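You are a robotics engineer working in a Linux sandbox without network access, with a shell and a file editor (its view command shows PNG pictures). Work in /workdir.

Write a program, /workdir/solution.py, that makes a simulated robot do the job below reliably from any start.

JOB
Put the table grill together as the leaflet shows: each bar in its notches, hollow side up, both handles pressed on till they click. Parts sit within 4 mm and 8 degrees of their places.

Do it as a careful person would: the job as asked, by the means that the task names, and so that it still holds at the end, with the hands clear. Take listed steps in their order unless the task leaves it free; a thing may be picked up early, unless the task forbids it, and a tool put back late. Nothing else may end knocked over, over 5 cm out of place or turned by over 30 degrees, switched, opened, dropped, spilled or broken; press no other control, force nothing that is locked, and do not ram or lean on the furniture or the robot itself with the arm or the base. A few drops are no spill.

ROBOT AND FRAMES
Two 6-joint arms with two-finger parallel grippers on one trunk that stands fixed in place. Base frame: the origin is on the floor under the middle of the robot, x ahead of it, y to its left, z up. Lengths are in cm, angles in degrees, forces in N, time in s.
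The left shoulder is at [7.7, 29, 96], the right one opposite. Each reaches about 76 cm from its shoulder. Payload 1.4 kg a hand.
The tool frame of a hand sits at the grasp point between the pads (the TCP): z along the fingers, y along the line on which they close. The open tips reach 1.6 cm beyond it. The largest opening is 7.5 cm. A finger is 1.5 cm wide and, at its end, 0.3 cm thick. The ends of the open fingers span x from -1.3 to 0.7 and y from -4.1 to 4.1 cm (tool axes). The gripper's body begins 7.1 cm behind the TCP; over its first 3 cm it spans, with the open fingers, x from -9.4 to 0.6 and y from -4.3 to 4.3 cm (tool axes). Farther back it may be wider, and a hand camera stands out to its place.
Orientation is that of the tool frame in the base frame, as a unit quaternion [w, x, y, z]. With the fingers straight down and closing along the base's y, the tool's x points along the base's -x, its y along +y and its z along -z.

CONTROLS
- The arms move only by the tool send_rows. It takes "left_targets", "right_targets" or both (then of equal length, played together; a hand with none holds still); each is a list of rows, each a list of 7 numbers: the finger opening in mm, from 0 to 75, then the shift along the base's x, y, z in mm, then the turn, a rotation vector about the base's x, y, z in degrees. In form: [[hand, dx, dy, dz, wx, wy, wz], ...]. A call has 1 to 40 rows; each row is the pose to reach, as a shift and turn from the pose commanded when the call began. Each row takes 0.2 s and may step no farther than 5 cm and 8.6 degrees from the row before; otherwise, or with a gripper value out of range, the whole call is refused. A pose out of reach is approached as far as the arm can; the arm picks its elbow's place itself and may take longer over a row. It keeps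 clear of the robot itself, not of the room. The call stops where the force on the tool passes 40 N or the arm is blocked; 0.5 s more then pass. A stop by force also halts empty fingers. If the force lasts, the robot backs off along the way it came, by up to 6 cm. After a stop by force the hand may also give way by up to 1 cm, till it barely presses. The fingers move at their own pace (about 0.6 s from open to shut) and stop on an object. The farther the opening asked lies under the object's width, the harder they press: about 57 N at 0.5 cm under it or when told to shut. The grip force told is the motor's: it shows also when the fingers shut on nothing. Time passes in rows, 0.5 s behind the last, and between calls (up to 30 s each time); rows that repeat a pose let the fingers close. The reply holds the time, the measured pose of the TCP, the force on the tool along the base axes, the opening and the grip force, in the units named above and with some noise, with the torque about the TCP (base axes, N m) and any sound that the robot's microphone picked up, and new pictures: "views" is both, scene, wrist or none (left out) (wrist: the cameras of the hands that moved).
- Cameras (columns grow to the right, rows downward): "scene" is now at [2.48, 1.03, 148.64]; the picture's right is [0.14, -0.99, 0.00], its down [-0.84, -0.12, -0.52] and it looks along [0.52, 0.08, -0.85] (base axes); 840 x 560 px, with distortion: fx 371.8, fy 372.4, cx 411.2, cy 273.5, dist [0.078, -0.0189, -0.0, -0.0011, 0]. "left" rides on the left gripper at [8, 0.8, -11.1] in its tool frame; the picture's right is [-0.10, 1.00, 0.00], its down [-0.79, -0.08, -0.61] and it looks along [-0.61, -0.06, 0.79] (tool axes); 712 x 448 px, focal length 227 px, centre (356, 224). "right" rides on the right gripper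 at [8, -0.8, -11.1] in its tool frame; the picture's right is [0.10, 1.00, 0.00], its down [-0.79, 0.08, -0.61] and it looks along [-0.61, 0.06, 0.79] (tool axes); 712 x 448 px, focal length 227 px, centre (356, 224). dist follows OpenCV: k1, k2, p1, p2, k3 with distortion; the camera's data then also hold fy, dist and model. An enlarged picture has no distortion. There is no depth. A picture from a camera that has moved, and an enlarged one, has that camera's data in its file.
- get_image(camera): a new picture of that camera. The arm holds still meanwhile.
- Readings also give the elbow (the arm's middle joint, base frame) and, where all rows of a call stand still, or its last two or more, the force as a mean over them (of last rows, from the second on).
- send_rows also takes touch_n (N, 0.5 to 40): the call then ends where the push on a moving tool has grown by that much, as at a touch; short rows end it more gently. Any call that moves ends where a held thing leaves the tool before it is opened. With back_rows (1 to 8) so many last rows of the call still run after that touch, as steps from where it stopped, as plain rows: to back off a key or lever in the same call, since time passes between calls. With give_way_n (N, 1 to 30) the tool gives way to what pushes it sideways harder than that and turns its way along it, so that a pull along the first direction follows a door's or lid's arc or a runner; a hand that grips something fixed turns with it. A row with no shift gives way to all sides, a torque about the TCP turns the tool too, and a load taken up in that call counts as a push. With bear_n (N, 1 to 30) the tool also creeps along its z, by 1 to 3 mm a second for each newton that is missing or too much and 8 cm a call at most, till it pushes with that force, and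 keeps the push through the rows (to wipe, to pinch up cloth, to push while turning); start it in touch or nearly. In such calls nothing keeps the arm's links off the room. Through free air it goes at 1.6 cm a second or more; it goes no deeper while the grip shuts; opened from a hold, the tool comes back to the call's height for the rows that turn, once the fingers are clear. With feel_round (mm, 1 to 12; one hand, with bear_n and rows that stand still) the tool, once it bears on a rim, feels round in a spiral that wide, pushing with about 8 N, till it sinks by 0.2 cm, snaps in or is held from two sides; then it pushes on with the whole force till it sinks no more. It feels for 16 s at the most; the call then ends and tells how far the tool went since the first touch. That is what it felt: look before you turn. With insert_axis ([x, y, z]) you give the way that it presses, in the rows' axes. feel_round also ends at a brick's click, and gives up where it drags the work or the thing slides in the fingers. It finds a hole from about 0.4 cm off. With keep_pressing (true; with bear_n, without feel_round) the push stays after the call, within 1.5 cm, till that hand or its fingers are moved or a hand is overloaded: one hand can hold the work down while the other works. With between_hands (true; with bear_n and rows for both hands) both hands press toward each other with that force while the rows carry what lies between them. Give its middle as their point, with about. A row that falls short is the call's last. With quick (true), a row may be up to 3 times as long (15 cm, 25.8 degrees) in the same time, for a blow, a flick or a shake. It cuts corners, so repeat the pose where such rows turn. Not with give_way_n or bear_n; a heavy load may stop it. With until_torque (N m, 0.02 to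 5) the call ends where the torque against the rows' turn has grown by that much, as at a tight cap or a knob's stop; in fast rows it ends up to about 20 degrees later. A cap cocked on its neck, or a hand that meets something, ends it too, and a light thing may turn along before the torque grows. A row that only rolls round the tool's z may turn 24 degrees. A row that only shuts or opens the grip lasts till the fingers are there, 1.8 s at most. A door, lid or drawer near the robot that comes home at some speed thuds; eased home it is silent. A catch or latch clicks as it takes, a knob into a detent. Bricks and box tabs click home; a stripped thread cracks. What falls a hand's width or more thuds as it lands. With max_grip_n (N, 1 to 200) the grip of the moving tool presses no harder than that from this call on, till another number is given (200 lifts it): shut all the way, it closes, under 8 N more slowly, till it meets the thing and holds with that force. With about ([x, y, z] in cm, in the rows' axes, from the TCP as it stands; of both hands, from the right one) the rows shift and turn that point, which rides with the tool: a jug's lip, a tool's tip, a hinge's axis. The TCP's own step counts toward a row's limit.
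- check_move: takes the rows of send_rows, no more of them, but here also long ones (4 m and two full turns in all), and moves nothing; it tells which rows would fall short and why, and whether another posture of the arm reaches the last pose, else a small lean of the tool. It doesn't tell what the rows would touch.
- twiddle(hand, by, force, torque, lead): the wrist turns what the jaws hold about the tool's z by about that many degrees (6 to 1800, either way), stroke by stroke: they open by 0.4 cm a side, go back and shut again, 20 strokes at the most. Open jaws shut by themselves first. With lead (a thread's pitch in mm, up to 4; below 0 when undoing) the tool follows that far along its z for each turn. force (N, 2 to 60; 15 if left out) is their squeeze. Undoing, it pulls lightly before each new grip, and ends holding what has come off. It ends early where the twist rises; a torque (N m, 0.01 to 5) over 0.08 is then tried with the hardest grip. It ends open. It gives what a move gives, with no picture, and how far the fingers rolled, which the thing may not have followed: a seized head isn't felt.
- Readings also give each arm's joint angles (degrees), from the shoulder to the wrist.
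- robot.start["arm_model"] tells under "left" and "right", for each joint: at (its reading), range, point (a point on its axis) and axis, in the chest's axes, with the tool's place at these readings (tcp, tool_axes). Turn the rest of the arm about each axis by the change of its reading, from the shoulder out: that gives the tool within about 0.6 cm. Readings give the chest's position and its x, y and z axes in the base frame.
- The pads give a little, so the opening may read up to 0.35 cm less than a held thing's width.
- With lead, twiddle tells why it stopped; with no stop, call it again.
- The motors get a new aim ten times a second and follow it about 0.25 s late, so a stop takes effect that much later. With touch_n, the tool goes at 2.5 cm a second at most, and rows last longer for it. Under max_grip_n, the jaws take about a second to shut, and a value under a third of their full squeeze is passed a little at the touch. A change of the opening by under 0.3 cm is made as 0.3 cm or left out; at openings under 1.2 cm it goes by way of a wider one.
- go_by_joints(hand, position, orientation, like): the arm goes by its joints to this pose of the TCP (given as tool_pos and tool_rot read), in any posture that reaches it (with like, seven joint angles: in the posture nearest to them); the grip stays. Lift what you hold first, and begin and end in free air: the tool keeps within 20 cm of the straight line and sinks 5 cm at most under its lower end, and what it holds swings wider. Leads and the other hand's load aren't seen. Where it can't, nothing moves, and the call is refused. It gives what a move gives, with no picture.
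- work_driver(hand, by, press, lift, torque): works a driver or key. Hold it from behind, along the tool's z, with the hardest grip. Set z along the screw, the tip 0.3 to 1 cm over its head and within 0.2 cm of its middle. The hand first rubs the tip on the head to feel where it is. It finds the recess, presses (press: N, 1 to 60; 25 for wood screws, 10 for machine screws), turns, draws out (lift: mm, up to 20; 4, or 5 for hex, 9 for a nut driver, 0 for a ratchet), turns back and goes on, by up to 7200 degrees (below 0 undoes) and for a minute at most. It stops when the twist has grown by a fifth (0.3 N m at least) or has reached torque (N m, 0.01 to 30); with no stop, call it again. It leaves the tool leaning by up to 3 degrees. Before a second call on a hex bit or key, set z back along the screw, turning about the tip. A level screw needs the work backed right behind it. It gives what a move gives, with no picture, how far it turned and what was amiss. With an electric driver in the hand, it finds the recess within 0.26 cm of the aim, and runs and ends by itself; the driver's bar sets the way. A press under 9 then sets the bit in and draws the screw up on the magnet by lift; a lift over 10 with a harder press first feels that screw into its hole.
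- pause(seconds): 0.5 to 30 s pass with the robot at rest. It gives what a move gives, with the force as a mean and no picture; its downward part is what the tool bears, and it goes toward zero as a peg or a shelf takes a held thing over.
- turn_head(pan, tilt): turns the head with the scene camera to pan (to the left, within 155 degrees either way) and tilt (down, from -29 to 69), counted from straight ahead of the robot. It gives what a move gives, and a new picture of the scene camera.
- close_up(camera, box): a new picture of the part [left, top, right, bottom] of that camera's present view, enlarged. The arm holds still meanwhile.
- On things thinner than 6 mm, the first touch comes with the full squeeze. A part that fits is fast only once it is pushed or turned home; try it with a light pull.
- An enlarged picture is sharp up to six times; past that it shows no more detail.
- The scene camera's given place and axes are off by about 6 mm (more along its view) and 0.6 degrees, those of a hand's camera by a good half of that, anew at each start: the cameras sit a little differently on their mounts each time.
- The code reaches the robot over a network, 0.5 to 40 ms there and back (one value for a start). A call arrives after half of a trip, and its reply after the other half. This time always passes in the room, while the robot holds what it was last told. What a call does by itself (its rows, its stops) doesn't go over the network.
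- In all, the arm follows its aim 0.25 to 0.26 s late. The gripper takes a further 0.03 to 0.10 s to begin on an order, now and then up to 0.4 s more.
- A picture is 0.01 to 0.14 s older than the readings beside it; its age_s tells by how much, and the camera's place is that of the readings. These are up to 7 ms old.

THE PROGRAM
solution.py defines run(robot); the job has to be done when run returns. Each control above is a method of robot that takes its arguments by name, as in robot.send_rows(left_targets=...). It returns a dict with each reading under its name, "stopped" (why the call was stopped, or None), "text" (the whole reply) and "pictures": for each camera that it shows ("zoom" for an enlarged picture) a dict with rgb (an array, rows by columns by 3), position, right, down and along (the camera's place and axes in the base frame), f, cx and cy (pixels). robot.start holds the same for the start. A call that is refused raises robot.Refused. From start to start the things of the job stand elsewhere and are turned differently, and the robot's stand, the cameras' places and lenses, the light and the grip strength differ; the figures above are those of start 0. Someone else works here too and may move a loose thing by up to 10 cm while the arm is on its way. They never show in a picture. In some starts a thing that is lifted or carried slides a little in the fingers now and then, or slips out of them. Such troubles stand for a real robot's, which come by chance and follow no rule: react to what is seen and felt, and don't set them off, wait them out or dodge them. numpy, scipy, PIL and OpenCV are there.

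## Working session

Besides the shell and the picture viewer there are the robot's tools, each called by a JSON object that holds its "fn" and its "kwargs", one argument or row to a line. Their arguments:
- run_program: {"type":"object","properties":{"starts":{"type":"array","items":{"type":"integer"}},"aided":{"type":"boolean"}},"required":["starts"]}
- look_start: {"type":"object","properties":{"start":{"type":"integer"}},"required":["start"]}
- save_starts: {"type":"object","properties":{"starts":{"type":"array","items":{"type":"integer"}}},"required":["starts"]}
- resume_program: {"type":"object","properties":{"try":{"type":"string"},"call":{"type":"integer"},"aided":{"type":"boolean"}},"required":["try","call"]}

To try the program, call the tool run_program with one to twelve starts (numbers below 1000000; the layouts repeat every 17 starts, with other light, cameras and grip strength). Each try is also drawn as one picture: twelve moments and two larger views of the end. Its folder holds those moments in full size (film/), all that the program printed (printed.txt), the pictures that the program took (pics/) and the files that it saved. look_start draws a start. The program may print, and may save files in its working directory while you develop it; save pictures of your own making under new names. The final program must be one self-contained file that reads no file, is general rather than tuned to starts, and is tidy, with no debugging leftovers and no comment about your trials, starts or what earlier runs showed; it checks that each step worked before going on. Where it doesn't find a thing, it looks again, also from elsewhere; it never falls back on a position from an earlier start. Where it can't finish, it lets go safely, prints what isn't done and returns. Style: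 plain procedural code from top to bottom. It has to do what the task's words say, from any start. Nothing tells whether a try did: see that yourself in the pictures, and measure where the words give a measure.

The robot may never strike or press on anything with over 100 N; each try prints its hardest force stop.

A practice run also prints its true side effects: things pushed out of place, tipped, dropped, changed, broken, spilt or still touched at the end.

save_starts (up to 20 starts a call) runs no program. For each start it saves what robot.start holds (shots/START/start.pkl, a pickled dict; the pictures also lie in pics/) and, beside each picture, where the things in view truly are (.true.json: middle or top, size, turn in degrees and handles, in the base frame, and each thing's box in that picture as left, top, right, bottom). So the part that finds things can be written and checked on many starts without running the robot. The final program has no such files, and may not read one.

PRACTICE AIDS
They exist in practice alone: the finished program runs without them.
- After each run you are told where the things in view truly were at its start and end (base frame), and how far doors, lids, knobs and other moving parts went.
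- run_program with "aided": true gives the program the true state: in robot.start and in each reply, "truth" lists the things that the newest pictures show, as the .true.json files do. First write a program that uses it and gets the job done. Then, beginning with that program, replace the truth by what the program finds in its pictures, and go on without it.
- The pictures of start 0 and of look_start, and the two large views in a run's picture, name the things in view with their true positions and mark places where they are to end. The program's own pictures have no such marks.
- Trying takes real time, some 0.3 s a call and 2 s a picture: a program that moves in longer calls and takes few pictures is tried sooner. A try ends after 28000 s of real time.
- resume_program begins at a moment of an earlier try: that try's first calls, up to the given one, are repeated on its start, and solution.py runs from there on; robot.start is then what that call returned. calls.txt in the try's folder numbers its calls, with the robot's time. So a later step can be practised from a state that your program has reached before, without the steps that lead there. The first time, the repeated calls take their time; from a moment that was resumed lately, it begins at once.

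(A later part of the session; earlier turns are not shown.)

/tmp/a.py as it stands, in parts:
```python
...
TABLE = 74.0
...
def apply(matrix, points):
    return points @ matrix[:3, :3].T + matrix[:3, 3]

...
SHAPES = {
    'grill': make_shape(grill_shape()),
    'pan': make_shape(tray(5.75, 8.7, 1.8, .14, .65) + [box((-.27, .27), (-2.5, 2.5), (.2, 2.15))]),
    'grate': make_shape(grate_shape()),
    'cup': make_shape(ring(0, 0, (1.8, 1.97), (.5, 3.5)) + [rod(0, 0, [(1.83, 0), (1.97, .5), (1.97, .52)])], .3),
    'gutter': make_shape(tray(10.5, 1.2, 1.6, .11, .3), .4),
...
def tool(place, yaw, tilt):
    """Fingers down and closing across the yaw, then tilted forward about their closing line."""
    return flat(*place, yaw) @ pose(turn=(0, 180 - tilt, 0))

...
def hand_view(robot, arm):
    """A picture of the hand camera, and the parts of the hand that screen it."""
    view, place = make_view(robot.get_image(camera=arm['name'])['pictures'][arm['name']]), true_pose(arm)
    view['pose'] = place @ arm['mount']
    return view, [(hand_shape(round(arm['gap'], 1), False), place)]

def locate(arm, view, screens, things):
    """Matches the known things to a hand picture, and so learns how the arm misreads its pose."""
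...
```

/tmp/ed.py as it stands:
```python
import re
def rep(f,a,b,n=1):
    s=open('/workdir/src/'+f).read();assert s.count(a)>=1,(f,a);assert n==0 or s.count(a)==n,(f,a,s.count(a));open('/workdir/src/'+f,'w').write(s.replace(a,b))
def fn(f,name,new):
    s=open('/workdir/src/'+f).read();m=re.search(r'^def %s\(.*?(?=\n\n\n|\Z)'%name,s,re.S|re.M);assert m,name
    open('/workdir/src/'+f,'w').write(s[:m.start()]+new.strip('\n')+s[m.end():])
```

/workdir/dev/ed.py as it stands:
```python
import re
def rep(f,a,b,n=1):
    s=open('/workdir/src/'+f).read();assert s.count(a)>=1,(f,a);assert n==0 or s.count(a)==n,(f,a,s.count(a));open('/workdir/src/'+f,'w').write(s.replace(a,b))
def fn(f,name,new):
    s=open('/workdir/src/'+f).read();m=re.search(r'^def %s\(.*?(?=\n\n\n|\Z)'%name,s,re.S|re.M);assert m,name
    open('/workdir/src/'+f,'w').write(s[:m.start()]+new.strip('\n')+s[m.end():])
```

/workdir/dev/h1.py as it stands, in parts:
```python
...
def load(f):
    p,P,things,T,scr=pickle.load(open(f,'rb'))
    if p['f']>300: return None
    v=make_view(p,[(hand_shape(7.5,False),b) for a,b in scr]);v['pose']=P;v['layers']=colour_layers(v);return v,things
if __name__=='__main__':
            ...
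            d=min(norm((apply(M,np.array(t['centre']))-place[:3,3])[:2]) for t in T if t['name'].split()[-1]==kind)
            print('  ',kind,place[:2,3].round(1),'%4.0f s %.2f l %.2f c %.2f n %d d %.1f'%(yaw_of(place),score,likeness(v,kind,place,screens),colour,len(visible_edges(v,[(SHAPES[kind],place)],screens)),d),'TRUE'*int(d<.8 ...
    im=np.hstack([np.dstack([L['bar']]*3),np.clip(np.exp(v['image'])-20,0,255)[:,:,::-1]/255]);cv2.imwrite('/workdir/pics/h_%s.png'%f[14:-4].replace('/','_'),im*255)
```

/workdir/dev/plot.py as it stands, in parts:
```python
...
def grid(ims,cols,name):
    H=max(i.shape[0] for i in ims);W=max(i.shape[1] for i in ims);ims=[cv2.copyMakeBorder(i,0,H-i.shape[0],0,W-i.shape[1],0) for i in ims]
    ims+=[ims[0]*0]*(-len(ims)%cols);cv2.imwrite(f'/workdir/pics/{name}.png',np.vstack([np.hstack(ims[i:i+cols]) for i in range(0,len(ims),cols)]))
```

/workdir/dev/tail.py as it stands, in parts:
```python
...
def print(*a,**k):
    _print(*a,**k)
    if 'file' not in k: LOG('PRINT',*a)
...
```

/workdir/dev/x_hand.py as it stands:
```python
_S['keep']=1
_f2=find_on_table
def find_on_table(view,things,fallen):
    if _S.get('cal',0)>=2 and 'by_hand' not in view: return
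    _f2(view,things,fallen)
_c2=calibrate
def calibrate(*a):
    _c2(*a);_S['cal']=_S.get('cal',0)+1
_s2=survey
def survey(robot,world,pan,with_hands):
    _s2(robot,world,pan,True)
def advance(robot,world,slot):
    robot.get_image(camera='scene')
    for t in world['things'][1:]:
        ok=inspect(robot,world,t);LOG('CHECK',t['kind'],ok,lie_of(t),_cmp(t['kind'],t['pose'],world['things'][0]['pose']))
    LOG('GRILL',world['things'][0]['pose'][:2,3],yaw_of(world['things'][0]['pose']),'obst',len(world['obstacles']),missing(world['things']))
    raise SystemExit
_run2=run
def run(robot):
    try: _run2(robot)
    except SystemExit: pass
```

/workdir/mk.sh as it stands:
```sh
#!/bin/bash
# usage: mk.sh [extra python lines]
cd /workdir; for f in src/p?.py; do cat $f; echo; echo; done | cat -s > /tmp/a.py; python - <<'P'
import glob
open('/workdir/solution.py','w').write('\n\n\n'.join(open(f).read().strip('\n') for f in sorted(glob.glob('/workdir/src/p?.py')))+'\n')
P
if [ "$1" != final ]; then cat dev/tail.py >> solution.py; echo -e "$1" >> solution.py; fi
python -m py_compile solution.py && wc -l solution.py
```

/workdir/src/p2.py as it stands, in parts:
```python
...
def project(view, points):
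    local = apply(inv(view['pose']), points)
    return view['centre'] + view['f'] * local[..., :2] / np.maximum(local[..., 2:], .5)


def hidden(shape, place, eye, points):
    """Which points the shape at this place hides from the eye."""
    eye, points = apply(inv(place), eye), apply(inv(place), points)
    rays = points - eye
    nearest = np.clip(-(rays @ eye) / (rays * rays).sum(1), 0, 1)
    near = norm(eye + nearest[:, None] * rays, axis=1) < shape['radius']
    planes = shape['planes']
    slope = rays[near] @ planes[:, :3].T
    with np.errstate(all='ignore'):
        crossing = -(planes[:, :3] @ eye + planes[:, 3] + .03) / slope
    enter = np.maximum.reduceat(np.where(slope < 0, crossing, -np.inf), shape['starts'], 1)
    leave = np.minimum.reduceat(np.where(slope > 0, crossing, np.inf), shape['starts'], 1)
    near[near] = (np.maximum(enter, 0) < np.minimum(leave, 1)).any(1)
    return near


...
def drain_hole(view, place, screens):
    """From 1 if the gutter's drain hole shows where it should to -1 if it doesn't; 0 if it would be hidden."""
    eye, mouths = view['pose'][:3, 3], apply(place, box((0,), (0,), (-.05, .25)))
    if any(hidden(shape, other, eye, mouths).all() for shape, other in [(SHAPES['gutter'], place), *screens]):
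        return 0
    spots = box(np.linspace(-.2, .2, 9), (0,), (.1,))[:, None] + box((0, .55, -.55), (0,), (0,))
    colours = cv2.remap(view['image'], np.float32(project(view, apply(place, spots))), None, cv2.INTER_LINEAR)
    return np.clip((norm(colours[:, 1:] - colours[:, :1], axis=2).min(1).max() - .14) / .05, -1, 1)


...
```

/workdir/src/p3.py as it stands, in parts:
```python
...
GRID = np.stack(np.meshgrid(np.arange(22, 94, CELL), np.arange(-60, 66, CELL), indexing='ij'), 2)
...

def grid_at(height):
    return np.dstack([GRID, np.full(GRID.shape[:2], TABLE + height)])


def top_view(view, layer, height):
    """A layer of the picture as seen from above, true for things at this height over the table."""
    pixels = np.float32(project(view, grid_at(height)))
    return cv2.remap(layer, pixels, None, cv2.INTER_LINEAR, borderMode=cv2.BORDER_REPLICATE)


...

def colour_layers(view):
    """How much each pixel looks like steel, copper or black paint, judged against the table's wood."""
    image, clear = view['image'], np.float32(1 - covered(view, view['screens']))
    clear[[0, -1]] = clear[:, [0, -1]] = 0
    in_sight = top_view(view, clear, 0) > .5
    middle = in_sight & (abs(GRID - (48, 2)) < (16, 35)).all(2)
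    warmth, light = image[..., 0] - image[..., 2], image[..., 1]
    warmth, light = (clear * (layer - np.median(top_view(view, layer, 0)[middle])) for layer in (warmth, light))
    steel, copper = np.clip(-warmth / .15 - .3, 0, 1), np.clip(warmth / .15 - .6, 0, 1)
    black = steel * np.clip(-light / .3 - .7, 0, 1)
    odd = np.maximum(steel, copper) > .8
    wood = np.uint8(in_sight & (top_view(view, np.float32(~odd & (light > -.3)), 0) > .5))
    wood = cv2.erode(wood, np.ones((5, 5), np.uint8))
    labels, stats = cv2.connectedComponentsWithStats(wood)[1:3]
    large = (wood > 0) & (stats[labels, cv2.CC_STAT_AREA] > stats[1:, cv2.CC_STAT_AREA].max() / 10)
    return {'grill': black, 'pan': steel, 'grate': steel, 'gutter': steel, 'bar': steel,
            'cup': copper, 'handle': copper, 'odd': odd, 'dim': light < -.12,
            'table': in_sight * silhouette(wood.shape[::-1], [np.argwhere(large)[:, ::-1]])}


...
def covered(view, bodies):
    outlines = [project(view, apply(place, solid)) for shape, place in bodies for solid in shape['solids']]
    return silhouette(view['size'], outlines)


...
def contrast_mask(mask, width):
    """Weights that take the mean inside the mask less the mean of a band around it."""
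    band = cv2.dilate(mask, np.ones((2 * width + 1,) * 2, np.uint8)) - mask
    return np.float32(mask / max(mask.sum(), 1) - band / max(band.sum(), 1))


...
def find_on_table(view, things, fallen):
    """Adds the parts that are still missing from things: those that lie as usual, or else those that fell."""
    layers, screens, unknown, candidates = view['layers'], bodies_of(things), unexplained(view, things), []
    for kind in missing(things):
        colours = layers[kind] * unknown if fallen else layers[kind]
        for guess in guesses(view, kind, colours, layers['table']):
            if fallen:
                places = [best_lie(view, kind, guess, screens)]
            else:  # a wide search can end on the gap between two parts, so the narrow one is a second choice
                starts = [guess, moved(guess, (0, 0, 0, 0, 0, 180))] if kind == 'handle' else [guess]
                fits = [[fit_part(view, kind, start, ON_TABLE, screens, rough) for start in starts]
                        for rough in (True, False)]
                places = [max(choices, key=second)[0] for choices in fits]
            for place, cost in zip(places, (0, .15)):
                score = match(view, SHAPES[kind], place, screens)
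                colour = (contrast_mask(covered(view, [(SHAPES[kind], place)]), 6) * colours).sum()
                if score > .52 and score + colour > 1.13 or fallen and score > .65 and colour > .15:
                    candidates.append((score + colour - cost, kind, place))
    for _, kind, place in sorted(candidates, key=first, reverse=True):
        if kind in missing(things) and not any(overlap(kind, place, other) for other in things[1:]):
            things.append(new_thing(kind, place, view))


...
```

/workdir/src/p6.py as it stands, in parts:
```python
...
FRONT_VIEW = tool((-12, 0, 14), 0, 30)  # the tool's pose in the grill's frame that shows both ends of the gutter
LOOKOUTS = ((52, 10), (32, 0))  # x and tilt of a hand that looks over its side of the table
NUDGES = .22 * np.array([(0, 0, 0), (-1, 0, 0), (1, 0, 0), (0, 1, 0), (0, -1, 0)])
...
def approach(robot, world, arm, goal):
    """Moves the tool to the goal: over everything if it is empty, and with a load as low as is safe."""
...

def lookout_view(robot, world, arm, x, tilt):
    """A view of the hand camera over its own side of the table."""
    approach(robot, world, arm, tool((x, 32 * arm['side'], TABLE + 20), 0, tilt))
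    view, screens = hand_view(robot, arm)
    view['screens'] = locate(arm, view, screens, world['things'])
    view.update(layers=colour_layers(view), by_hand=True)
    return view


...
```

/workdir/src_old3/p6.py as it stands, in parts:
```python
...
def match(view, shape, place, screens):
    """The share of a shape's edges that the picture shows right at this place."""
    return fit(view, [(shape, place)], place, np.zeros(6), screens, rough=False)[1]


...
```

View /workdir/pics/o1.png

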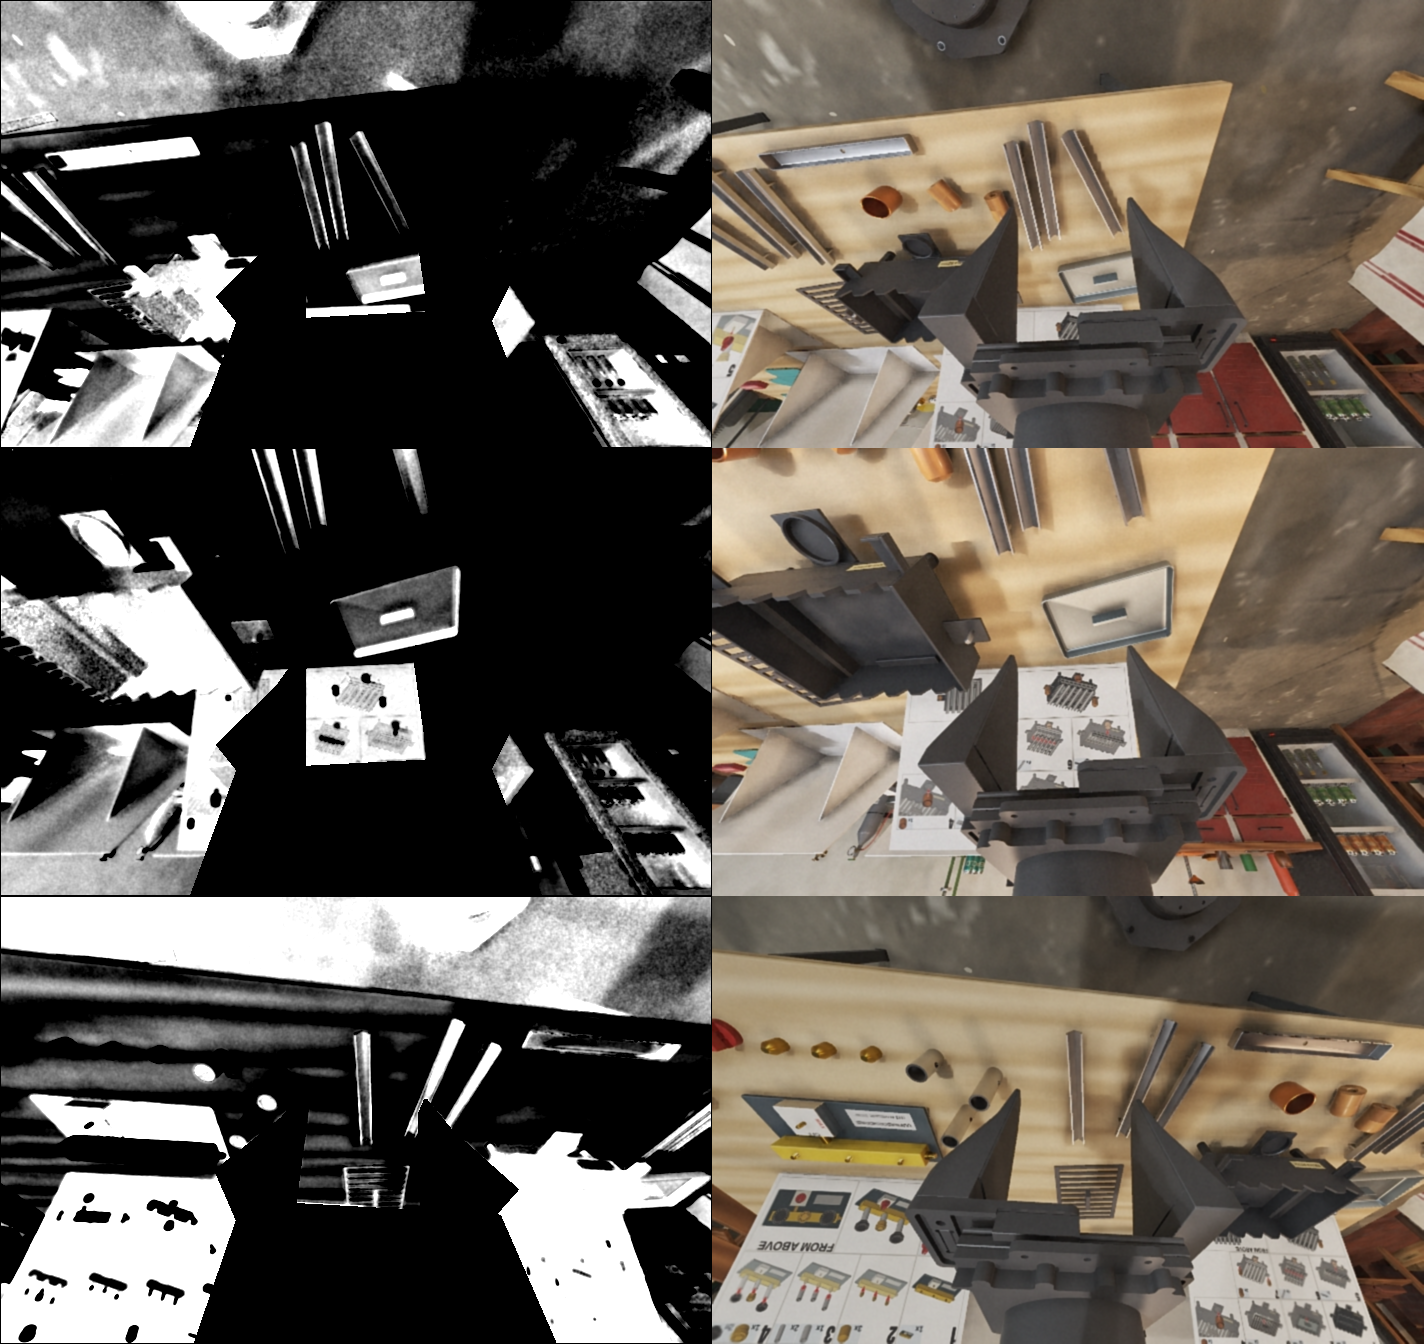

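```bash
cd /workdir; python - <<'P'
exec(open('/workdir/dev/ed.py').read())
rep('p3.py','''def colour_layers(view):
    """How much each pixel looks like steel, copper or black paint, judged against the table's wood."""''','''def colour_layers(view, region=True):
    """How much each pixel looks like steel, copper or black paint, judged against the wood in a region of the grid."""''')
rep('p3.py',"in_sight = top_view(view, clear, 0) > .5","in_sight = (top_view(view, clear, 0) > .5) & region")
rep('p3.py',"'odd': odd, 'dim': light < -.12,","'odd': odd, 'dim': light < -.12, 'clear': clear,")
rep('p3.py','''                score = match(view, SHAPES[kind], place, screens)
                colour = (contrast_mask(covered(view, [(SHAPES[kind], place)]), 6) * colours).sum()
                if score > .52 and score + colour > 1.13 or fallen and score > .65 and colour > .15:
                    candidates.append((score + colour - cost, kind, place))
''','''                score, mask = match(view, SHAPES[kind], place, screens), covered(view, [(SHAPES[kind], place)])
                colour = (contrast_mask(mask, 6) * colours).sum()
                likely = score > .52 and score + colour > 1.13 or fallen and score > .65 and colour > .15
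                if likely and layers['clear'][mask > 0].mean() > .75:
                    candidates.append((score + colour - cost, kind, place))
''')
fn('p6.py','lookout_view','''def lookout_view(robot, world, arm, x, height, tilt):
    """A view of the hand camera over a quarter of the table."""
    approach(robot, world, arm, tool((x, 29 * arm['side'], TABLE + height), 0, tilt))
    view, screens = hand_view(robot, arm)
    view['screens'] = locate(arm, view, screens, world['things'])
    quarter = (abs(GRID - (x + 10, 28 * arm['side'])) < (17, 26)).all(2)
    view.update(layers=colour_layers(view, quarter), by_hand=True)
    return view
''')
rep('p6.py',"LOOKOUTS = ((52, 10), (32, 0))  # x and tilt of a hand that looks over its side of the table","LOOKOUTS = ((35, 24, 10), (52, 22, 25))  # x, height and tilt of a hand that looks over its side of the table")
s=open('dev/h1.py').read()
s=s.replace("v['layers']=colour_layers(v);","v['layers']=colour_layers(v,(abs(GRID-(45 if P[0,3]<33 else 62,28*np.sign(P[1,3])))<(17,26)).all(2));")
s=s.replace("            print('  ',kind","            if score>.5 or d<1.5: print('  ',kind")
open('dev/h1.py','w').write(s)
P
python dev/h1.py '045_start*' bar,pan,grate 2>&1 | grep -v WARN | head -90
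```

```text
045_start1047/s032.pkl [ 42.35  32.93 103.31]
   bar [47.4 24.5]    5 s 0.78 l 0.78 c 0.75 n 335 d 0.2 TRUE
   bar [47.5 33.4]   13 s 0.81 l 0.81 c 0.90 n 379 d 0.3 TRUE
   bar [70.1 27.2]   89 s 0.66 l 0.66 c 0.20 n 225 d 22.6 
   bar [53.7 19.7]  180 s 0.57 l 0.37 c 0.39 n 472 d 7.7 
   bar [78.  12.3]  133 s 0.75 l 0.75 c -0.24 n 48 d 32.7 
   bar [75.3  5.8]   94 s 0.57 l 0.57 c 0.11 n 189 d 33.4 
   pan [65.2 26. ]   -1 s 0.82 l 0.82 c 0.87 n 319 d 0.2 TRUE
045_start1047/s035.pkl [ 23.99  32.63 105.34]
   bar [47.4 24.4]    6 s 0.82 l 0.82 c 0.78 n 241 d 0.3 TRUE
   bar [35.2  1.5]   83 s 0.72 l 0.67 c 0.39 n 356 d 20.5 
   bar [47.4 33.4]   13 s 0.82 l 0.82 c 0.77 n 235 d 0.4 TRUE
   bar [43.9 19.7]   -0 s 0.79 l 0.79 c 0.50 n 166 d 0.4 TRUE
   bar [59.1 28.2]   90 s 0.51 l 0.51 c 0.23 n 267 d 12.0 
   bar [55.2 25.1]    5 s 0.58 l 0.49 c 0.46 n 192 d 7.6 
   bar [43.5 23. ]   15 s 0.63 l 0.63 c 0.13 n 265 d 3.3 
   pan [48.3 29.2]   97 s 0.52 l 0.52 c 0.16 n 302 d 17.4 
045_start1047/s039.pkl [ 42.26 -33.32 104.09]
   bar [ 50.4 -25.2]    4 s 0.72 l 0.72 c 0.82 n 394 d 1.9 
   bar [ 47.8 -38.3]    8 s 0.79 l 0.79 c 0.89 n 329 d 0.5 TRUE
   bar [ 45.3 -29.7]    0 s 0.81 l 0.81 c 0.91 n 300 d 0.3 TRUE
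   bar [ 74.5 -41.3]  171 s 0.62 l 0.62 c -0.25 n 94 d 27.3 
   bar [ 54.  -29.7]   -0 s 0.54 l 0.38 c 0.59 n 431 d 7.1 
   bar [ 74.3 -27.2]  174 s 0.53 l 0.59 c 0.23 n 200 d 26.0 
   grate [ 75.3 -33. ]   84 s 0.83 l 0.83 c 0.32 n 819 d 0.4 TRUE
045_start1047/s042.pkl [ 24.2  -33.34 105.68]
   bar [ 45.3 -29.7]    0 s 0.81 l 0.81 c 0.87 n 255 d 0.2 TRUE
   bar [ 48.6 -25.3]    3 s 0.77 l 0.72 c 0.87 n 225 d 0.1 TRUE
   bar [ 47.8 -38.3]    8 s 0.75 l 0.75 c 0.67 n 220 d 0.5 TRUE
   bar [ 58.9 -25. ] -179 s 0.52 l 0.52 c 0.40 n 191 d 10.5 
   bar [35.3 -1.2]   82 s 0.71 l 0.63 c 0.31 n 312 d 22.9 
   bar [ 53.7 -29.7]   -0 s 0.53 l 0.53 c 0.48 n 212 d 6.9 
045_start1063/s032.pkl [ 41.76  32.56 103.75]
   bar [71.3 29.9]   88 s 0.50 l 0.50 c 0.15 n 267 d 29.9 
   bar [66.6 36.6]  103 s 0.65 l 0.65 c 0.42 n 257 d 25.9 
   bar [45.1 24.2]   -0 s 0.58 l 0.58 c 0.46 n 324 d 3.2 
   pan [61.9 36.7]   11 s 0.81 l 0.81 c 0.74 n 358 d 0.1 TRUE
045_start1063/s035.pkl [ 23.4   32.79 105.14]
   bar [31.   2.3]   91 s 0.73 l 0.62 c 0.42 n 353 d 20.6 
   bar [39.6 27.8]   -0 s 0.79 l 0.79 c 0.58 n 312 d 0.2 TRUE
   bar [41.8 24.2]   -0 s 0.77 l 0.74 c 0.53 n 284 d 0.1 TRUE
   bar [54.8 34.6]  102 s 0.63 l 0.63 c -0.06 n 224 d 14.2 
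   bar [40.6 35.2]   22 s 0.82 l 0.79 c 0.37 n 293 d 0.1 TRUE
   pan [61.9 34.5]   12 s 0.59 l 0.59 c 0.57 n 206 d 2.1 
045_start1063/s039.pkl [ 41.97 -33.9  104.13]
   bar [ 47.  -15.9]  173 s 0.58 l 0.58 c 0.53 n 366 d 5.1 
   bar [ 44.4 -29.7]    9 s 0.67 l 0.67 c 0.73 n 291 d 2.3 
045_start1063/s042.pkl [ 23.64 -33.31 104.6 ]
   bar [ 39.6 -20.6]  176 s 0.77 l 0.76 c 0.63 n 295 d 0.2 TRUE
   bar [ 41.9 -30. ]    8 s 0.75 l 0.78 c 0.61 n 360 d 0.2 TRUE
   bar [ 40.3 -15. ]  173 s 0.67 l 0.67 c 0.48 n 235 d 1.7 
045_start83/s032.pkl [ 42.26  32.5  104.04]
   bar [69.  30.2]   93 s 0.57 l 0.57 c -0.19 n 243 d 24.0 
   bar [45.2 31.7]   -0 s 0.71 l 0.71 c 0.81 n 366 d 0.2 TRUE
   bar [67.4 35.5]   92 s 0.64 l 0.64 c 0.22 n 250 d 22.7 
   bar [44.5 24.4]    1 s 0.59 l 0.59 c 0.60 n 299 d 2.8 
   pan [62.6 34.1]    1 s 0.76 l 0.76 c 0.81 n 337 d 0.2 TRUE
045_start83/s035.pkl [ 23.92  32.52 105.38]
   bar [31.2  6.3]   87 s 0.65 l 0.65 c 0.49 n 384 d 20.9 
   bar [41.6 24.4]   -0 s 0.75 l 0.75 c 0.80 n 290 d 0.0 TRUE
   bar [45.  31.6]    0 s 0.69 l 0.69 c 0.71 n 330 d 0.1 TRUE
   bar [55.7 33.2]   92 s 0.54 l 0.54 c -0.10 n 242 d 10.8 
   pan [62.4 34.1]    1 s 0.78 l 0.78 c 0.73 n 241 d 0.1 TRUE
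045_start83/s039.pkl [ 41.85 -32.79 104.15]
   bar [ 45.3 -23.2]    3 s 0.69 l 0.69 c 0.79 n 324 d 1.5 
   bar [61.8 -3.5]    1 s 0.50 l 0.50 c 0.31 n 47 d 25.4 
   bar [ 67.6 -24. ]    2 s 0.51 l 0.51 c 0.28 n 239 d 23.7 
   grate [ 69.1 -29.8]   92 s 0.83 l 0.83 c 0.41 n 927 d 0.1 TRUE
045_start83/s042.pkl [ 23.92 -32.88 106.11]
   bar [ 39.2 -15.1]   -0 s 0.79 l 0.79 c 0.76 n 313 d 0.2 TRUE
   bar [ 43.7 -23.2]    3 s 0.80 l 0.80 c 0.80 n 257 d 0.2 TRUE
   bar [ 40.6 -31.4]  166 s 0.83 l 0.83 c 0.86 n 300 d 0.2 TRUE
   bar [ 49.2 -33.7]  165 s 0.56 l 0.57 c 0.50 n 224 d 8.7 
   bar [ 58.5 -33. ]   93 s 0.60 l 0.60 c 0.13 n 268 d 17.5 
   bar [ 52.  -22.9]    2 s 0.58 l 0.58 c 0.43 n 196 d 8.1 
```

```bash
cd /workdir; python - <<'P'
exec(open('/workdir/dev/ed.py').read())
rep('p3.py','''                score, mask = match(view, SHAPES[kind], place, screens), covered(view, [(SHAPES[kind], place)])
                colour = (contrast_mask(mask, 6) * colours).sum()
                likely = score > .52 and score + colour > 1.13 or fallen and score > .65 and colour > .15
                if likely and layers['clear'][mask > 0].mean() > .75:
''','''                score = match(view, SHAPES[kind], place, screens)
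                colour = (contrast_mask(covered(view, [(SHAPES[kind], place)]), 6) * colours).sum()
                likely = score > .52 and score + colour > 1.13 or fallen and score > .65 and colour > .15
                if likely and sample(view, layers['clear'], apply(place, SHAPES[kind]['points'])[None]).mean() > .85:
''')
rep('p3.py','''def grid_at(height):
    return np.dstack([GRID, np.full(GRID.shape[:2], TABLE + height)])


def top_view(view, layer, height):
    """A layer of the picture as seen from above, true for things at this height over the table."""
    pixels = np.float32(project(view, grid_at(height)))
    return cv2.remap(layer, pixels, None, cv2.INTER_LINEAR, borderMode=cv2.BORDER_REPLICATE)
''','''def top_view(view, layer, height):
    """A layer of the picture as seen from above, true for things at this height over the table."""
    return sample(view, layer, np.dstack([GRID, np.full(GRID.shape[:2], TABLE + height)]))
''')
rep('p2.py','''def hidden(shape, place, eye, points):''','''def sample(view, layer, points):
    """What a layer of the picture shows at these rows of points."""
    return cv2.remap(layer, np.float32(project(view, points)), None, cv2.INTER_LINEAR, borderMode=cv2.BORDER_REPLICATE)


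def hidden(shape, place, eye, points):''')
rep('p2.py',"colours = cv2.remap(view['image'], np.float32(project(view, apply(place, spots))), None, cv2.INTER_LINEAR)","colours = sample(view, view['image'], apply(place, spots))")
P
grep -n grid_at src/*.py; ./mk.sh "$(cat dev/x_hand.py)"; awk 'length>120{print FILENAME": "FNR}' src/*.py
```

```text
1752 solution.py
```

{"fn": "run_program", "kwargs": {
  "starts": [83,1047,1063,5],
  "aided": true
}}

```text
start 83: the program ran to its end; ended at 141 s after 49 calls; force stops 0; side effects: none; picture: runs/046_start83/film.png
truly, at the start (base frame, cm): table grill middle [56.9, 4.4, 79.2], turned -90.0 degrees; ash pan middle [62.3, 34.1, 75.1], turned -89.0 degrees; coal grate middle [69.0, -29.7, 75.1], turned -178.0 degrees; grease cup middle [40.7, -6.9, 75.8], turned 102.0 degrees; grease gutter middle [31.6, 5.5, 74.8], turned -93.0 degrees; grill bar middle [41.5, 24.5, 75.0], turned -90.0 degrees; grill bar middle [44.9, 31.6, 75.0], turned -90.0 degrees; grill bar middle [43.9, 42.0, 75.0], turned 131.0 degrees; grill bar middle [39.1, -15.2, 75.0], turned -91.0 degrees; grill bar middle [43.7, -23.4, 75.0], turned -87.0 degrees; grill bar middle [40.6, -31.5, 75.0], turned -104.0 degrees; wooden handle middle [39.8, 14.5, 75.5], turned -77.0 degrees; wooden handle middle [39.5, 4.5, 75.5], turned -27.0 degrees; long mixer tube middle [40.0, -42.0, 77.7], turned -90.0 degrees; long mixer tube middle [47.0, -47.0, 77.7], turned -90.0 degrees
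truly, at the end (base frame, cm): table grill middle [56.9, 4.4, 79.2], turned -90.0 degrees; ash pan middle [62.3, 34.1, 75.1], turned -89.0 degrees; coal grate middle [69.0, -29.7, 75.1], turned -178.0 degrees; grease cup middle [40.7, -6.9, 75.8], turned 102.0 degrees; grease gutter middle [31.6, 5.5, 74.8], turned -93.0 degrees; grill bar middle [41.5, 24.5, 75.0], turned -90.0 degrees; grill bar middle [44.9, 31.6, 75.0], turned -90.0 degrees; grill bar middle [43.9, 42.0, 75.0], turned 131.0 degrees; grill bar middle [39.1, -15.2, 75.0], turned -91.0 degrees; grill bar middle [43.7, -23.4, 75.0], turned -87.0 degrees; grill bar middle [40.6, -31.5, 75.0], turned -104.0 degrees; wooden handle middle [39.8, 14.5, 75.5], turned -77.0 degrees; wooden handle middle [39.5, 4.5, 75.5], turned -27.0 degrees

start 1047: the program ran to its end; ended at 140 s after 49 calls; force stops 0; side effects: none; picture: runs/046_start1047/film.png
truly, at the start (base frame, cm): table grill middle [59.6, -3.5, 79.2], turned -91.0 degrees; ash pan middle [66.5, 26.0, 75.1], turned -91.0 degrees; coal grate middle [76.3, -32.9, 75.1], turned -6.0 degrees; grease cup middle [44.5, -4.0, 75.8], turned 44.0 degrees; grease gutter middle [37.2, 0.7, 74.8], turned -97.0 degrees; grill bar middle [48.9, 33.6, 75.0], turned -77.0 degrees; grill bar middle [45.4, 19.9, 75.0], turned -91.0 degrees; grill bar middle [48.8, 24.6, 75.0], turned -85.0 degrees; grill bar middle [49.8, -25.2, 75.0], turned -87.0 degrees; grill bar middle [46.5, -29.5, 75.0], turned -90.0 degrees; grill bar middle [48.8, -38.0, 75.0], turned -82.0 degrees; wooden handle middle [43.3, 15.3, 75.5], turned -29.0 degrees; wooden handle middle [41.0, -16.5, 75.5], turned 162.0 degrees; long mixer tube middle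 [45.0, -52.0, 77.7], turned -90.0 degrees
truly, at the end (base frame, cm): table grill middle [59.6, -3.5, 79.2], turned -91.0 degrees; ash pan middle [66.5, 26.0, 75.1], turned -91.0 degrees; coal grate middle [76.3, -32.9, 75.1], turned -6.0 degrees; grease cup middle [44.5, -4.0, 75.8], turned 44.0 degrees; grease gutter middle [37.2, 0.7, 74.8], turned -97.0 degrees; grill bar middle [48.9, 33.6, 75.0], turned -77.0 degrees; grill bar middle [45.4, 19.9, 75.0], turned -91.0 degrees; grill bar middle [48.8, 24.6, 75.0], turned -85.0 degrees; grill bar middle [49.8, -25.2, 75.0], turned -87.0 degrees; grill bar middle [46.5, -29.5, 75.0], turned -90.0 degrees; grill bar middle [48.8, -38.0, 75.0], turned -82.0 degrees; wooden handle middle [43.3, 15.3, 75.5], turned -29.0 degrees; wooden handle middle [41.0, -16.5, 75.5], turned 162.0 degrees

start 1063: the program ran to its end; ended at 147 s after 49 calls; force stops 0; side effects: none; picture: runs/046_start1063/film.png
truly, at the start (base frame, cm): table grill middle [55.0, 5.0, 79.2], turned -90.0 degrees; ash pan middle [61.3, 36.9, 75.1], turned -79.0 degrees; coal grate middle [69.1, -23.7, 75.1], turned -173.0 degrees; grease cup middle [38.8, 2.9, 75.8], turned -156.0 degrees; grease gutter middle [31.2, 0.6, 74.8], turned -89.0 degrees; grill bar middle [41.5, 24.5, 75.0], turned -90.0 degrees; grill bar middle [39.3, 28.1, 75.0], turned -90.0 degrees; grill bar middle [40.2, 35.5, 75.0], turned -68.0 degrees; grill bar middle [41.7, -14.8, 75.0], turned -97.0 degrees; grill bar middle [39.4, -20.2, 75.0], turned -94.0 degrees; grill bar middle [41.8, -29.5, 75.0], turned -81.0 degrees; wooden handle middle [41.7, 20.1, 75.5], turned -173.0 degrees; wooden handle middle [39.0, 12.6, 75.5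], turned -156.0 degrees; long mixer tube middle [40.0, -42.0, 77.7], turned -90.0 degrees
truly, at the end (base frame, cm): table grill middle [55.0, 5.0, 79.2], turned -90.0 degrees; ash pan middle [61.3, 36.9, 75.1], turned -79.0 degrees; coal grate middle [69.1, -23.7, 75.1], turned -173.0 degrees; grease cup middle [38.8, 2.9, 75.8], turned -156.0 degrees; grease gutter middle [31.2, 0.6, 74.8], turned -89.0 degrees; grill bar middle [41.5, 24.5, 75.0], turned -90.0 degrees; grill bar middle [39.3, 28.1, 75.0], turned -90.0 degrees; grill bar middle [40.2, 35.5, 75.0], turned -68.0 degrees; grill bar middle [41.7, -14.8, 75.0], turned -97.0 degrees; grill bar middle [39.4, -20.2, 75.0], turned -94.0 degrees; grill bar middle [41.8, -29.5, 75.0], turned -81.0 degrees; wooden handle middle [41.7, 20.1, 75.5], turned -173.0 degrees; wooden handle middle [39.0, 12.6, 75.5], turned -156.0 degrees

start 5: the program ran to its end; ended at 100 s after 41 calls; force stops 0; side effects: none; picture: runs/046_start5/film.png
truly, at the start (base frame, cm): table grill middle [61.5, -0.8, 79.2], turned -89.0 degrees; ash pan middle [65.7, 32.8, 75.1], turned 84.0 degrees; coal grate middle [77.8, -32.0, 75.1], turned -116.0 degrees; grease cup middle [45.7, -30.1, 75.8], turned -177.0 degrees; grease gutter middle [36.5, -1.2, 74.8], turned -89.0 degrees; grill bar middle [45.7, 20.6, 75.0], turned -92.0 degrees; grill bar middle [47.5, 25.8, 75.0], turned -94.0 degrees; grill bar middle [44.5, 32.9, 75.0], turned 101.0 degrees; grill bar middle [46.8, -20.2, 75.0], turned -90.0 degrees; grill bar middle [47.7, -24.1, 75.0], turned -88.0 degrees; grill bar middle [56.7, -39.6, 75.0], turned -159.0 degrees; wooden handle middle [44.6, 4.2, 75.5], turned -19.0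 degrees; wooden handle middle [45.5, -5.5, 75.5], turned -116.0 degrees; long mixer tube middle [45.0, -47.0, 77.7], turned -90.0 degrees; short mixer tube middle [43.0, -55.0, 76.5], turned -90.0 degrees; long mixer tube middle [52.0, -52.0, 77.7], turned -90.0 degrees
truly, at the end (base frame, cm): table grill middle [61.5, -0.8, 79.2], turned -89.0 degrees; ash pan middle [65.7, 32.8, 75.1], turned 84.0 degrees; coal grate middle [77.8, -32.0, 75.1], turned -116.0 degrees; grease cup middle [45.7, -30.1, 75.8], turned -177.0 degrees; grease gutter middle [36.5, -1.2, 74.8], turned -89.0 degrees; grill bar middle [45.7, 20.6, 75.0], turned -92.0 degrees; grill bar middle [47.5, 25.8, 75.0], turned -94.0 degrees; grill bar middle [44.5, 32.9, 75.0], turned 101.0 degrees; grill bar middle [46.8, -20.2, 75.0], turned -90.0 degrees; grill bar middle [47.7, -24.1, 75.0], turned -88.0 degrees; grill bar middle [56.7, -39.6, 75.0], turned -159.0 degrees; wooden handle middle [44.6, 4.2, 75.5], turned -19.0 degrees; wooden handle middle [45.5, -5.5, 75.5], turned -116.0 degrees; short mixer tube middle [43.0, -55.0, 76.5], turned -90.0 degrees; brass jet middle [43.0, -63.0, 75.1], turned -90.0 degrees; long mixer tube middle [45.0, -47.0, 77.7], turned -90.0 degrees
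```

```bash
cd /workdir; for s in 83 1047 1063 5; do echo == $s; grep -E "HAND|CHECK|GRILL|PRINT" runs/046_start$s/log.txt | tail -24 | cut -c1-170; done
```

```text
== 83
 122   88 table HAND32 gri(60,4,0) bar(42,24,-0) gut(32,6,87) bar(44,42,41) bar(45,32,-0) han(40,14,-167 r89) han(40,5,-137 r89) MISSING pan grate cup bar
 132   94 table HAND34 gri(60,4,0) pan(63,34,2) MISSING grate cup bar
 150  109 table HAND38 gri(60,4,0) cup(41,-7,-0) bar(44,-23,2) bar(41,-31,166) bar(39,-15,-1) MISSING grate
 157  114 table HAND40 gri(60,4,0) gra(69,-30,92) 
 189  141 CHECK bar True 0 est [-17.82  20.07   1.05] est-true [ 0.03 -0.03  0.05] yaw -0/0 tilt 0/0
 190  141 CHECK gutter True 0 est [-27.81   1.27   0.73] est-true [-0.06  0.17 -0.07] yaw -4/-3 tilt 0/0
 190  141 CHECK bar True 0 est [-15.38  37.56   1.06] est-true [ 0.07 -0.04  0.06] yaw 41/41 tilt 0/0
 191  141 CHECK bar True 0 est [-14.45  27.13   1.06] est-true [ 0.   -0.07  0.06] yaw -0/0 tilt 0/0
 191  141 CHECK handle True 1 est [-19.54  10.12   1.45] est-true [ 0.01  0.02 -0.05] yaw 12/13 tilt 89/88
 191  141 CHECK handle True 1 est [-19.85   0.16   1.45] est-true [ 0.    0.06 -0.05] yaw -26/-27 tilt 89/88
 191  141 CHECK pan True 0 est [ 3.04 29.55  0.91] est-true [ 0.09 -0.15 -0.19] yaw 2/1 tilt 0/0
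 192  141 CHECK cup True 0 est [-18.68 -11.2    1.73] est-true [-0.03  0.1  -0.07] yaw -1/12 tilt 0/0
 192  141 CHECK bar True 0 est [-15.74 -27.71   1.06] est-true [-0.09  0.09  0.06] yaw 2/3 tilt 0/0
 192  141 CHECK bar True 0 est [-18.83 -35.86   1.06] est-true [-0.08  0.04  0.06] yaw -14/-14 tilt 0/0
 193  141 CHECK bar True 0 est [-20.29 -19.59   1.06] est-true [-0.04  0.01  0.06] yaw -1/-1 tilt 0/0
 193  141 CHECK grate True 0 est [  9.65 -34.18   1.16] est-true [-0.   -0.08  0.06] yaw 2/2 tilt 0/0
 193  141 GRILL [59.53  4.38] 0.04197318318586165 obst 8349 []
== 1047
 119   87 table HAND32 gri(61,-4,-1) bar(44,20,-1) bar(47,24,6) pan(65,26,-1) bar(48,33,13) han(42,15,-120 r89) gut(36,1,83) MISSING grate cup bar handle
 129   93 table HAND34 gri(61,-4,-1) MISSING grate cup bar handle
 146  108 table HAND38 gri(61,-4,-1) bar(45,-30,0) cup(43,-4,0) bar(49,-25,3) han(40,-16,-106 r89) bar(48,-38,8) MISSING grate
 153  113 table HAND40 gri(61,-4,-1) gra(75,-33,84) 
 184  140 CHECK bar True 0 est [-17.26  22.94   1.05] est-true [-0.2  -0.21  0.05] yaw 1/0 tilt 0/0
 185  140 CHECK bar True 0 est [-13.91  27.76   1.06] est-true [-0.17 -0.15  0.06] yaw 7/6 tilt 0/0
 185  140 CHECK pan True 0 est [ 3.88 29.69  1.05] est-true [-0.05  0.07 -0.05] yaw 1/0 tilt 0/0
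 185  140 CHECK bar True 0 est [-14.03  36.73   1.06] est-true [-0.24 -0.18  0.06] yaw 14/14 tilt 0/0
 186  140 CHECK handle True 1 est [-19.16  18.34   1.45] est-true [-0.08 -0.18 -0.05] yaw -28/-28 tilt 89/88
 186  140 CHECK gutter True 0 est [-24.94   3.67   0.75] est-true [-0.02 -0.14 -0.05] yaw -6/-6 tilt 0/0
 187  140 CHECK bar True 0 est [-14.85 -26.38   1.06] est-true [ 0.24 -0.15  0.06] yaw 1/1 tilt 0/0
 187  140 CHECK cup True 0 est [-17.43  -0.9    1.73] est-true [ 0.11 -0.14 -0.07] yaw 2/-45 tilt 0/0
 187  140 CHECK bar True 0 est [-11.61 -21.96   1.06] est-true [ 0.26 -0.09  0.06] yaw 4/4 tilt 0/0
 188  140 CHECK handle True 1 est [-20.59 -13.43   1.46] est-true [ 0.23 -0.11 -0.04] yaw -16/-17 tilt 89/88
 188  140 CHECK bar True 0 est [-12.19 -34.83   1.05] est-true [ 0.45 -0.14  0.05] yaw 10/9 tilt 0/0
 188  140 CHECK grate True 0 est [ 15.19 -29.06   1.14] est-true [0.43 0.04 0.04] yaw -5/-5 tilt 0/0
 188  140 GRILL [60.8 -3.6] -1.2510883870599376 obst 10279 []
== 1063
 130   93 table HAND32 gri(58,5,-0) han(42,20,97 r88) cup(39,3,-2) gut(31,1,91) han(39,12,115 r88) bar(40,28,-0) bar(42,24,-0) bar(41,35,22) MISSING pan grate bar
 139  100 table HAND34 gri(58,5,-0) pan(62,37,11) MISSING grate bar
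 159  114 table HAND38 gri(58,5,-0) bar(40,-20,176) bar(42,-15,173) bar(42,-30,8) MISSING grate
 166  119 table HAND40 gri(58,5,-0) gra(69,-24,97) 
 196  146 CHECK handle True 1 est [-15.85  15.13   1.46] est-true [-0.1   0.03 -0.04] yaw 6/7 tilt 88/88
 196  146 CHECK cup True 0 est [-18.74  -2.11   1.73] est-true [-0.09 -0.01 -0.07] yaw -2/24 tilt 0/0
 197  146 CHECK gutter True 0 est [-26.32  -4.34   0.74] est-true [-0.07  0.06 -0.06] yaw 1/1 tilt 0/0
 197  146 CHECK handle True 1 est [-18.51   7.62   1.46] est-true [-0.06  0.02 -0.04] yaw 24/24 tilt 88/88
 198  146 CHECK bar True 0 est [-18.28  23.1    1.05] est-true [-0.13  0.    0.05] yaw -0/0 tilt 0/0
 198  146 CHECK bar True 0 est [-16.04  19.49   1.06] est-true [-0.09 -0.01  0.06] yaw -0/0 tilt 0/0
 199  146 CHECK bar True 0 est [-17.32  30.52   1.05] est-true [-0.07  0.02  0.05] yaw 22/22 tilt 0/0
 199  146 CHECK pan True 0 est [ 3.98 31.98  0.96] est-true [ 0.13  0.08 -0.14] yaw 11/11 tilt 0/0
 199  146 CHECK bar True 0 est [-18.16 -25.24   1.05] est-true [-0.11 -0.04  0.05] yaw -4/-4 tilt 0/0
 200  146 CHECK bar True 0 est [-15.84 -19.72   1.05] est-true [-0.09  0.08  0.05] yaw -6/-7 tilt 0/0
 200  146 CHECK bar True 0 est [-15.77 -34.66   1.06] est-true [-0.12 -0.16  0.06] yaw 9/9 tilt 0/0
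 200  146 CHECK grate True 0 est [ 11.75 -28.76   1.18] est-true [ 0.1  -0.06  0.08] yaw 7/7 tilt 0/0
 200  146 GRILL [57.81  4.74] -0.2005806412753426 obst 11441 []
== 5
  89   59 table HAND27 gri(63,-0,1) gut(36,-1,92) bar(45,21,-2) han(44,5,-111 r88) bar(47,26,176) bar(44,33,12) MISSING pan grate cup bar handle
  99   66 table HAND29 gri(63,-0,1) pan(65,33,174) MISSING grate cup bar handle
 112   76 table HAND32 gri(63,-0,1) cup(45,-30,1) han(45,-5,155 r88) bar(47,-23,2) bar(46,-20,1) MISSING grate bar
 121   81 table HAND34 gri(63,-0,1) bar(56,-39,111) gra(77,-31,154) 
 142   99 CHECK gutter True 0 est [-27.48  -0.06   0.76] est-true [-0.03 -0.1  -0.04] yaw 1/0 tilt 0/0
 142   99 CHECK bar True 0 est [-17.91  21.57   1.06] est-true [-0.04 -0.1   0.06] yaw -3/-3 tilt 0/0
 142   99 CHECK handle True 1 est [-19.29   5.23   1.45] est-true [-0.03 -0.06 -0.05] yaw -20/-20 tilt 89/88
 143   99 CHECK bar True 0 est [-16.06  26.76   1.06] est-true [-0.08 -0.08  0.06] yaw -5/-5 tilt 0/0
 143   99 CHECK bar True 0 est [-19.02  33.91   1.06] est-true [-0.16 -0.08  0.06] yaw 11/10 tilt 0/0
 143   99 CHECK pan True 0 est [ 2.41 33.5   0.95] est-true [ 0.08 -0.02 -0.15] yaw -7/-7 tilt 0/0
 144   99 CHECK cup True 0 est [-18.53 -29.19   1.74] est-true [ 0.23 -0.17 -0.06] yaw -1/2 tilt 0/0
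 144   99 CHECK handle True 1 est [-18.37  -4.42   1.46] est-true [ 0.16 -0.   -0.04] yaw -27/-27 tilt 88/88
 144   99 CHECK bar True 0 est [-16.5  -23.12   1.06] est-true [ 0.16 -0.06  0.06] yaw 1/1 tilt 0/0
 145   99 CHECK bar True 0 est [-17.27 -19.12   1.06] est-true [0.21 0.02 0.06] yaw -1/-1 tilt 0/0
 145   99 CHECK bar True 0 est [ -7.76 -38.68   1.02] est-true [0.17 0.03 0.02] yaw 20/20 tilt 0/0
 146   99 CHECK grate True 0 est [ 13.5  -31.42   1.11] est-true [0.2  0.06 0.01] yaw -27/-27 tilt 0/0
 146   99 GRILL [63.25 -0.06] 1.1115469786640457 obst 7894 []
```

```bash
cd /workdir; rm -rf src_old10; cp -r src src_old10; ./mk.sh
```

```text
1732 solution.py
```

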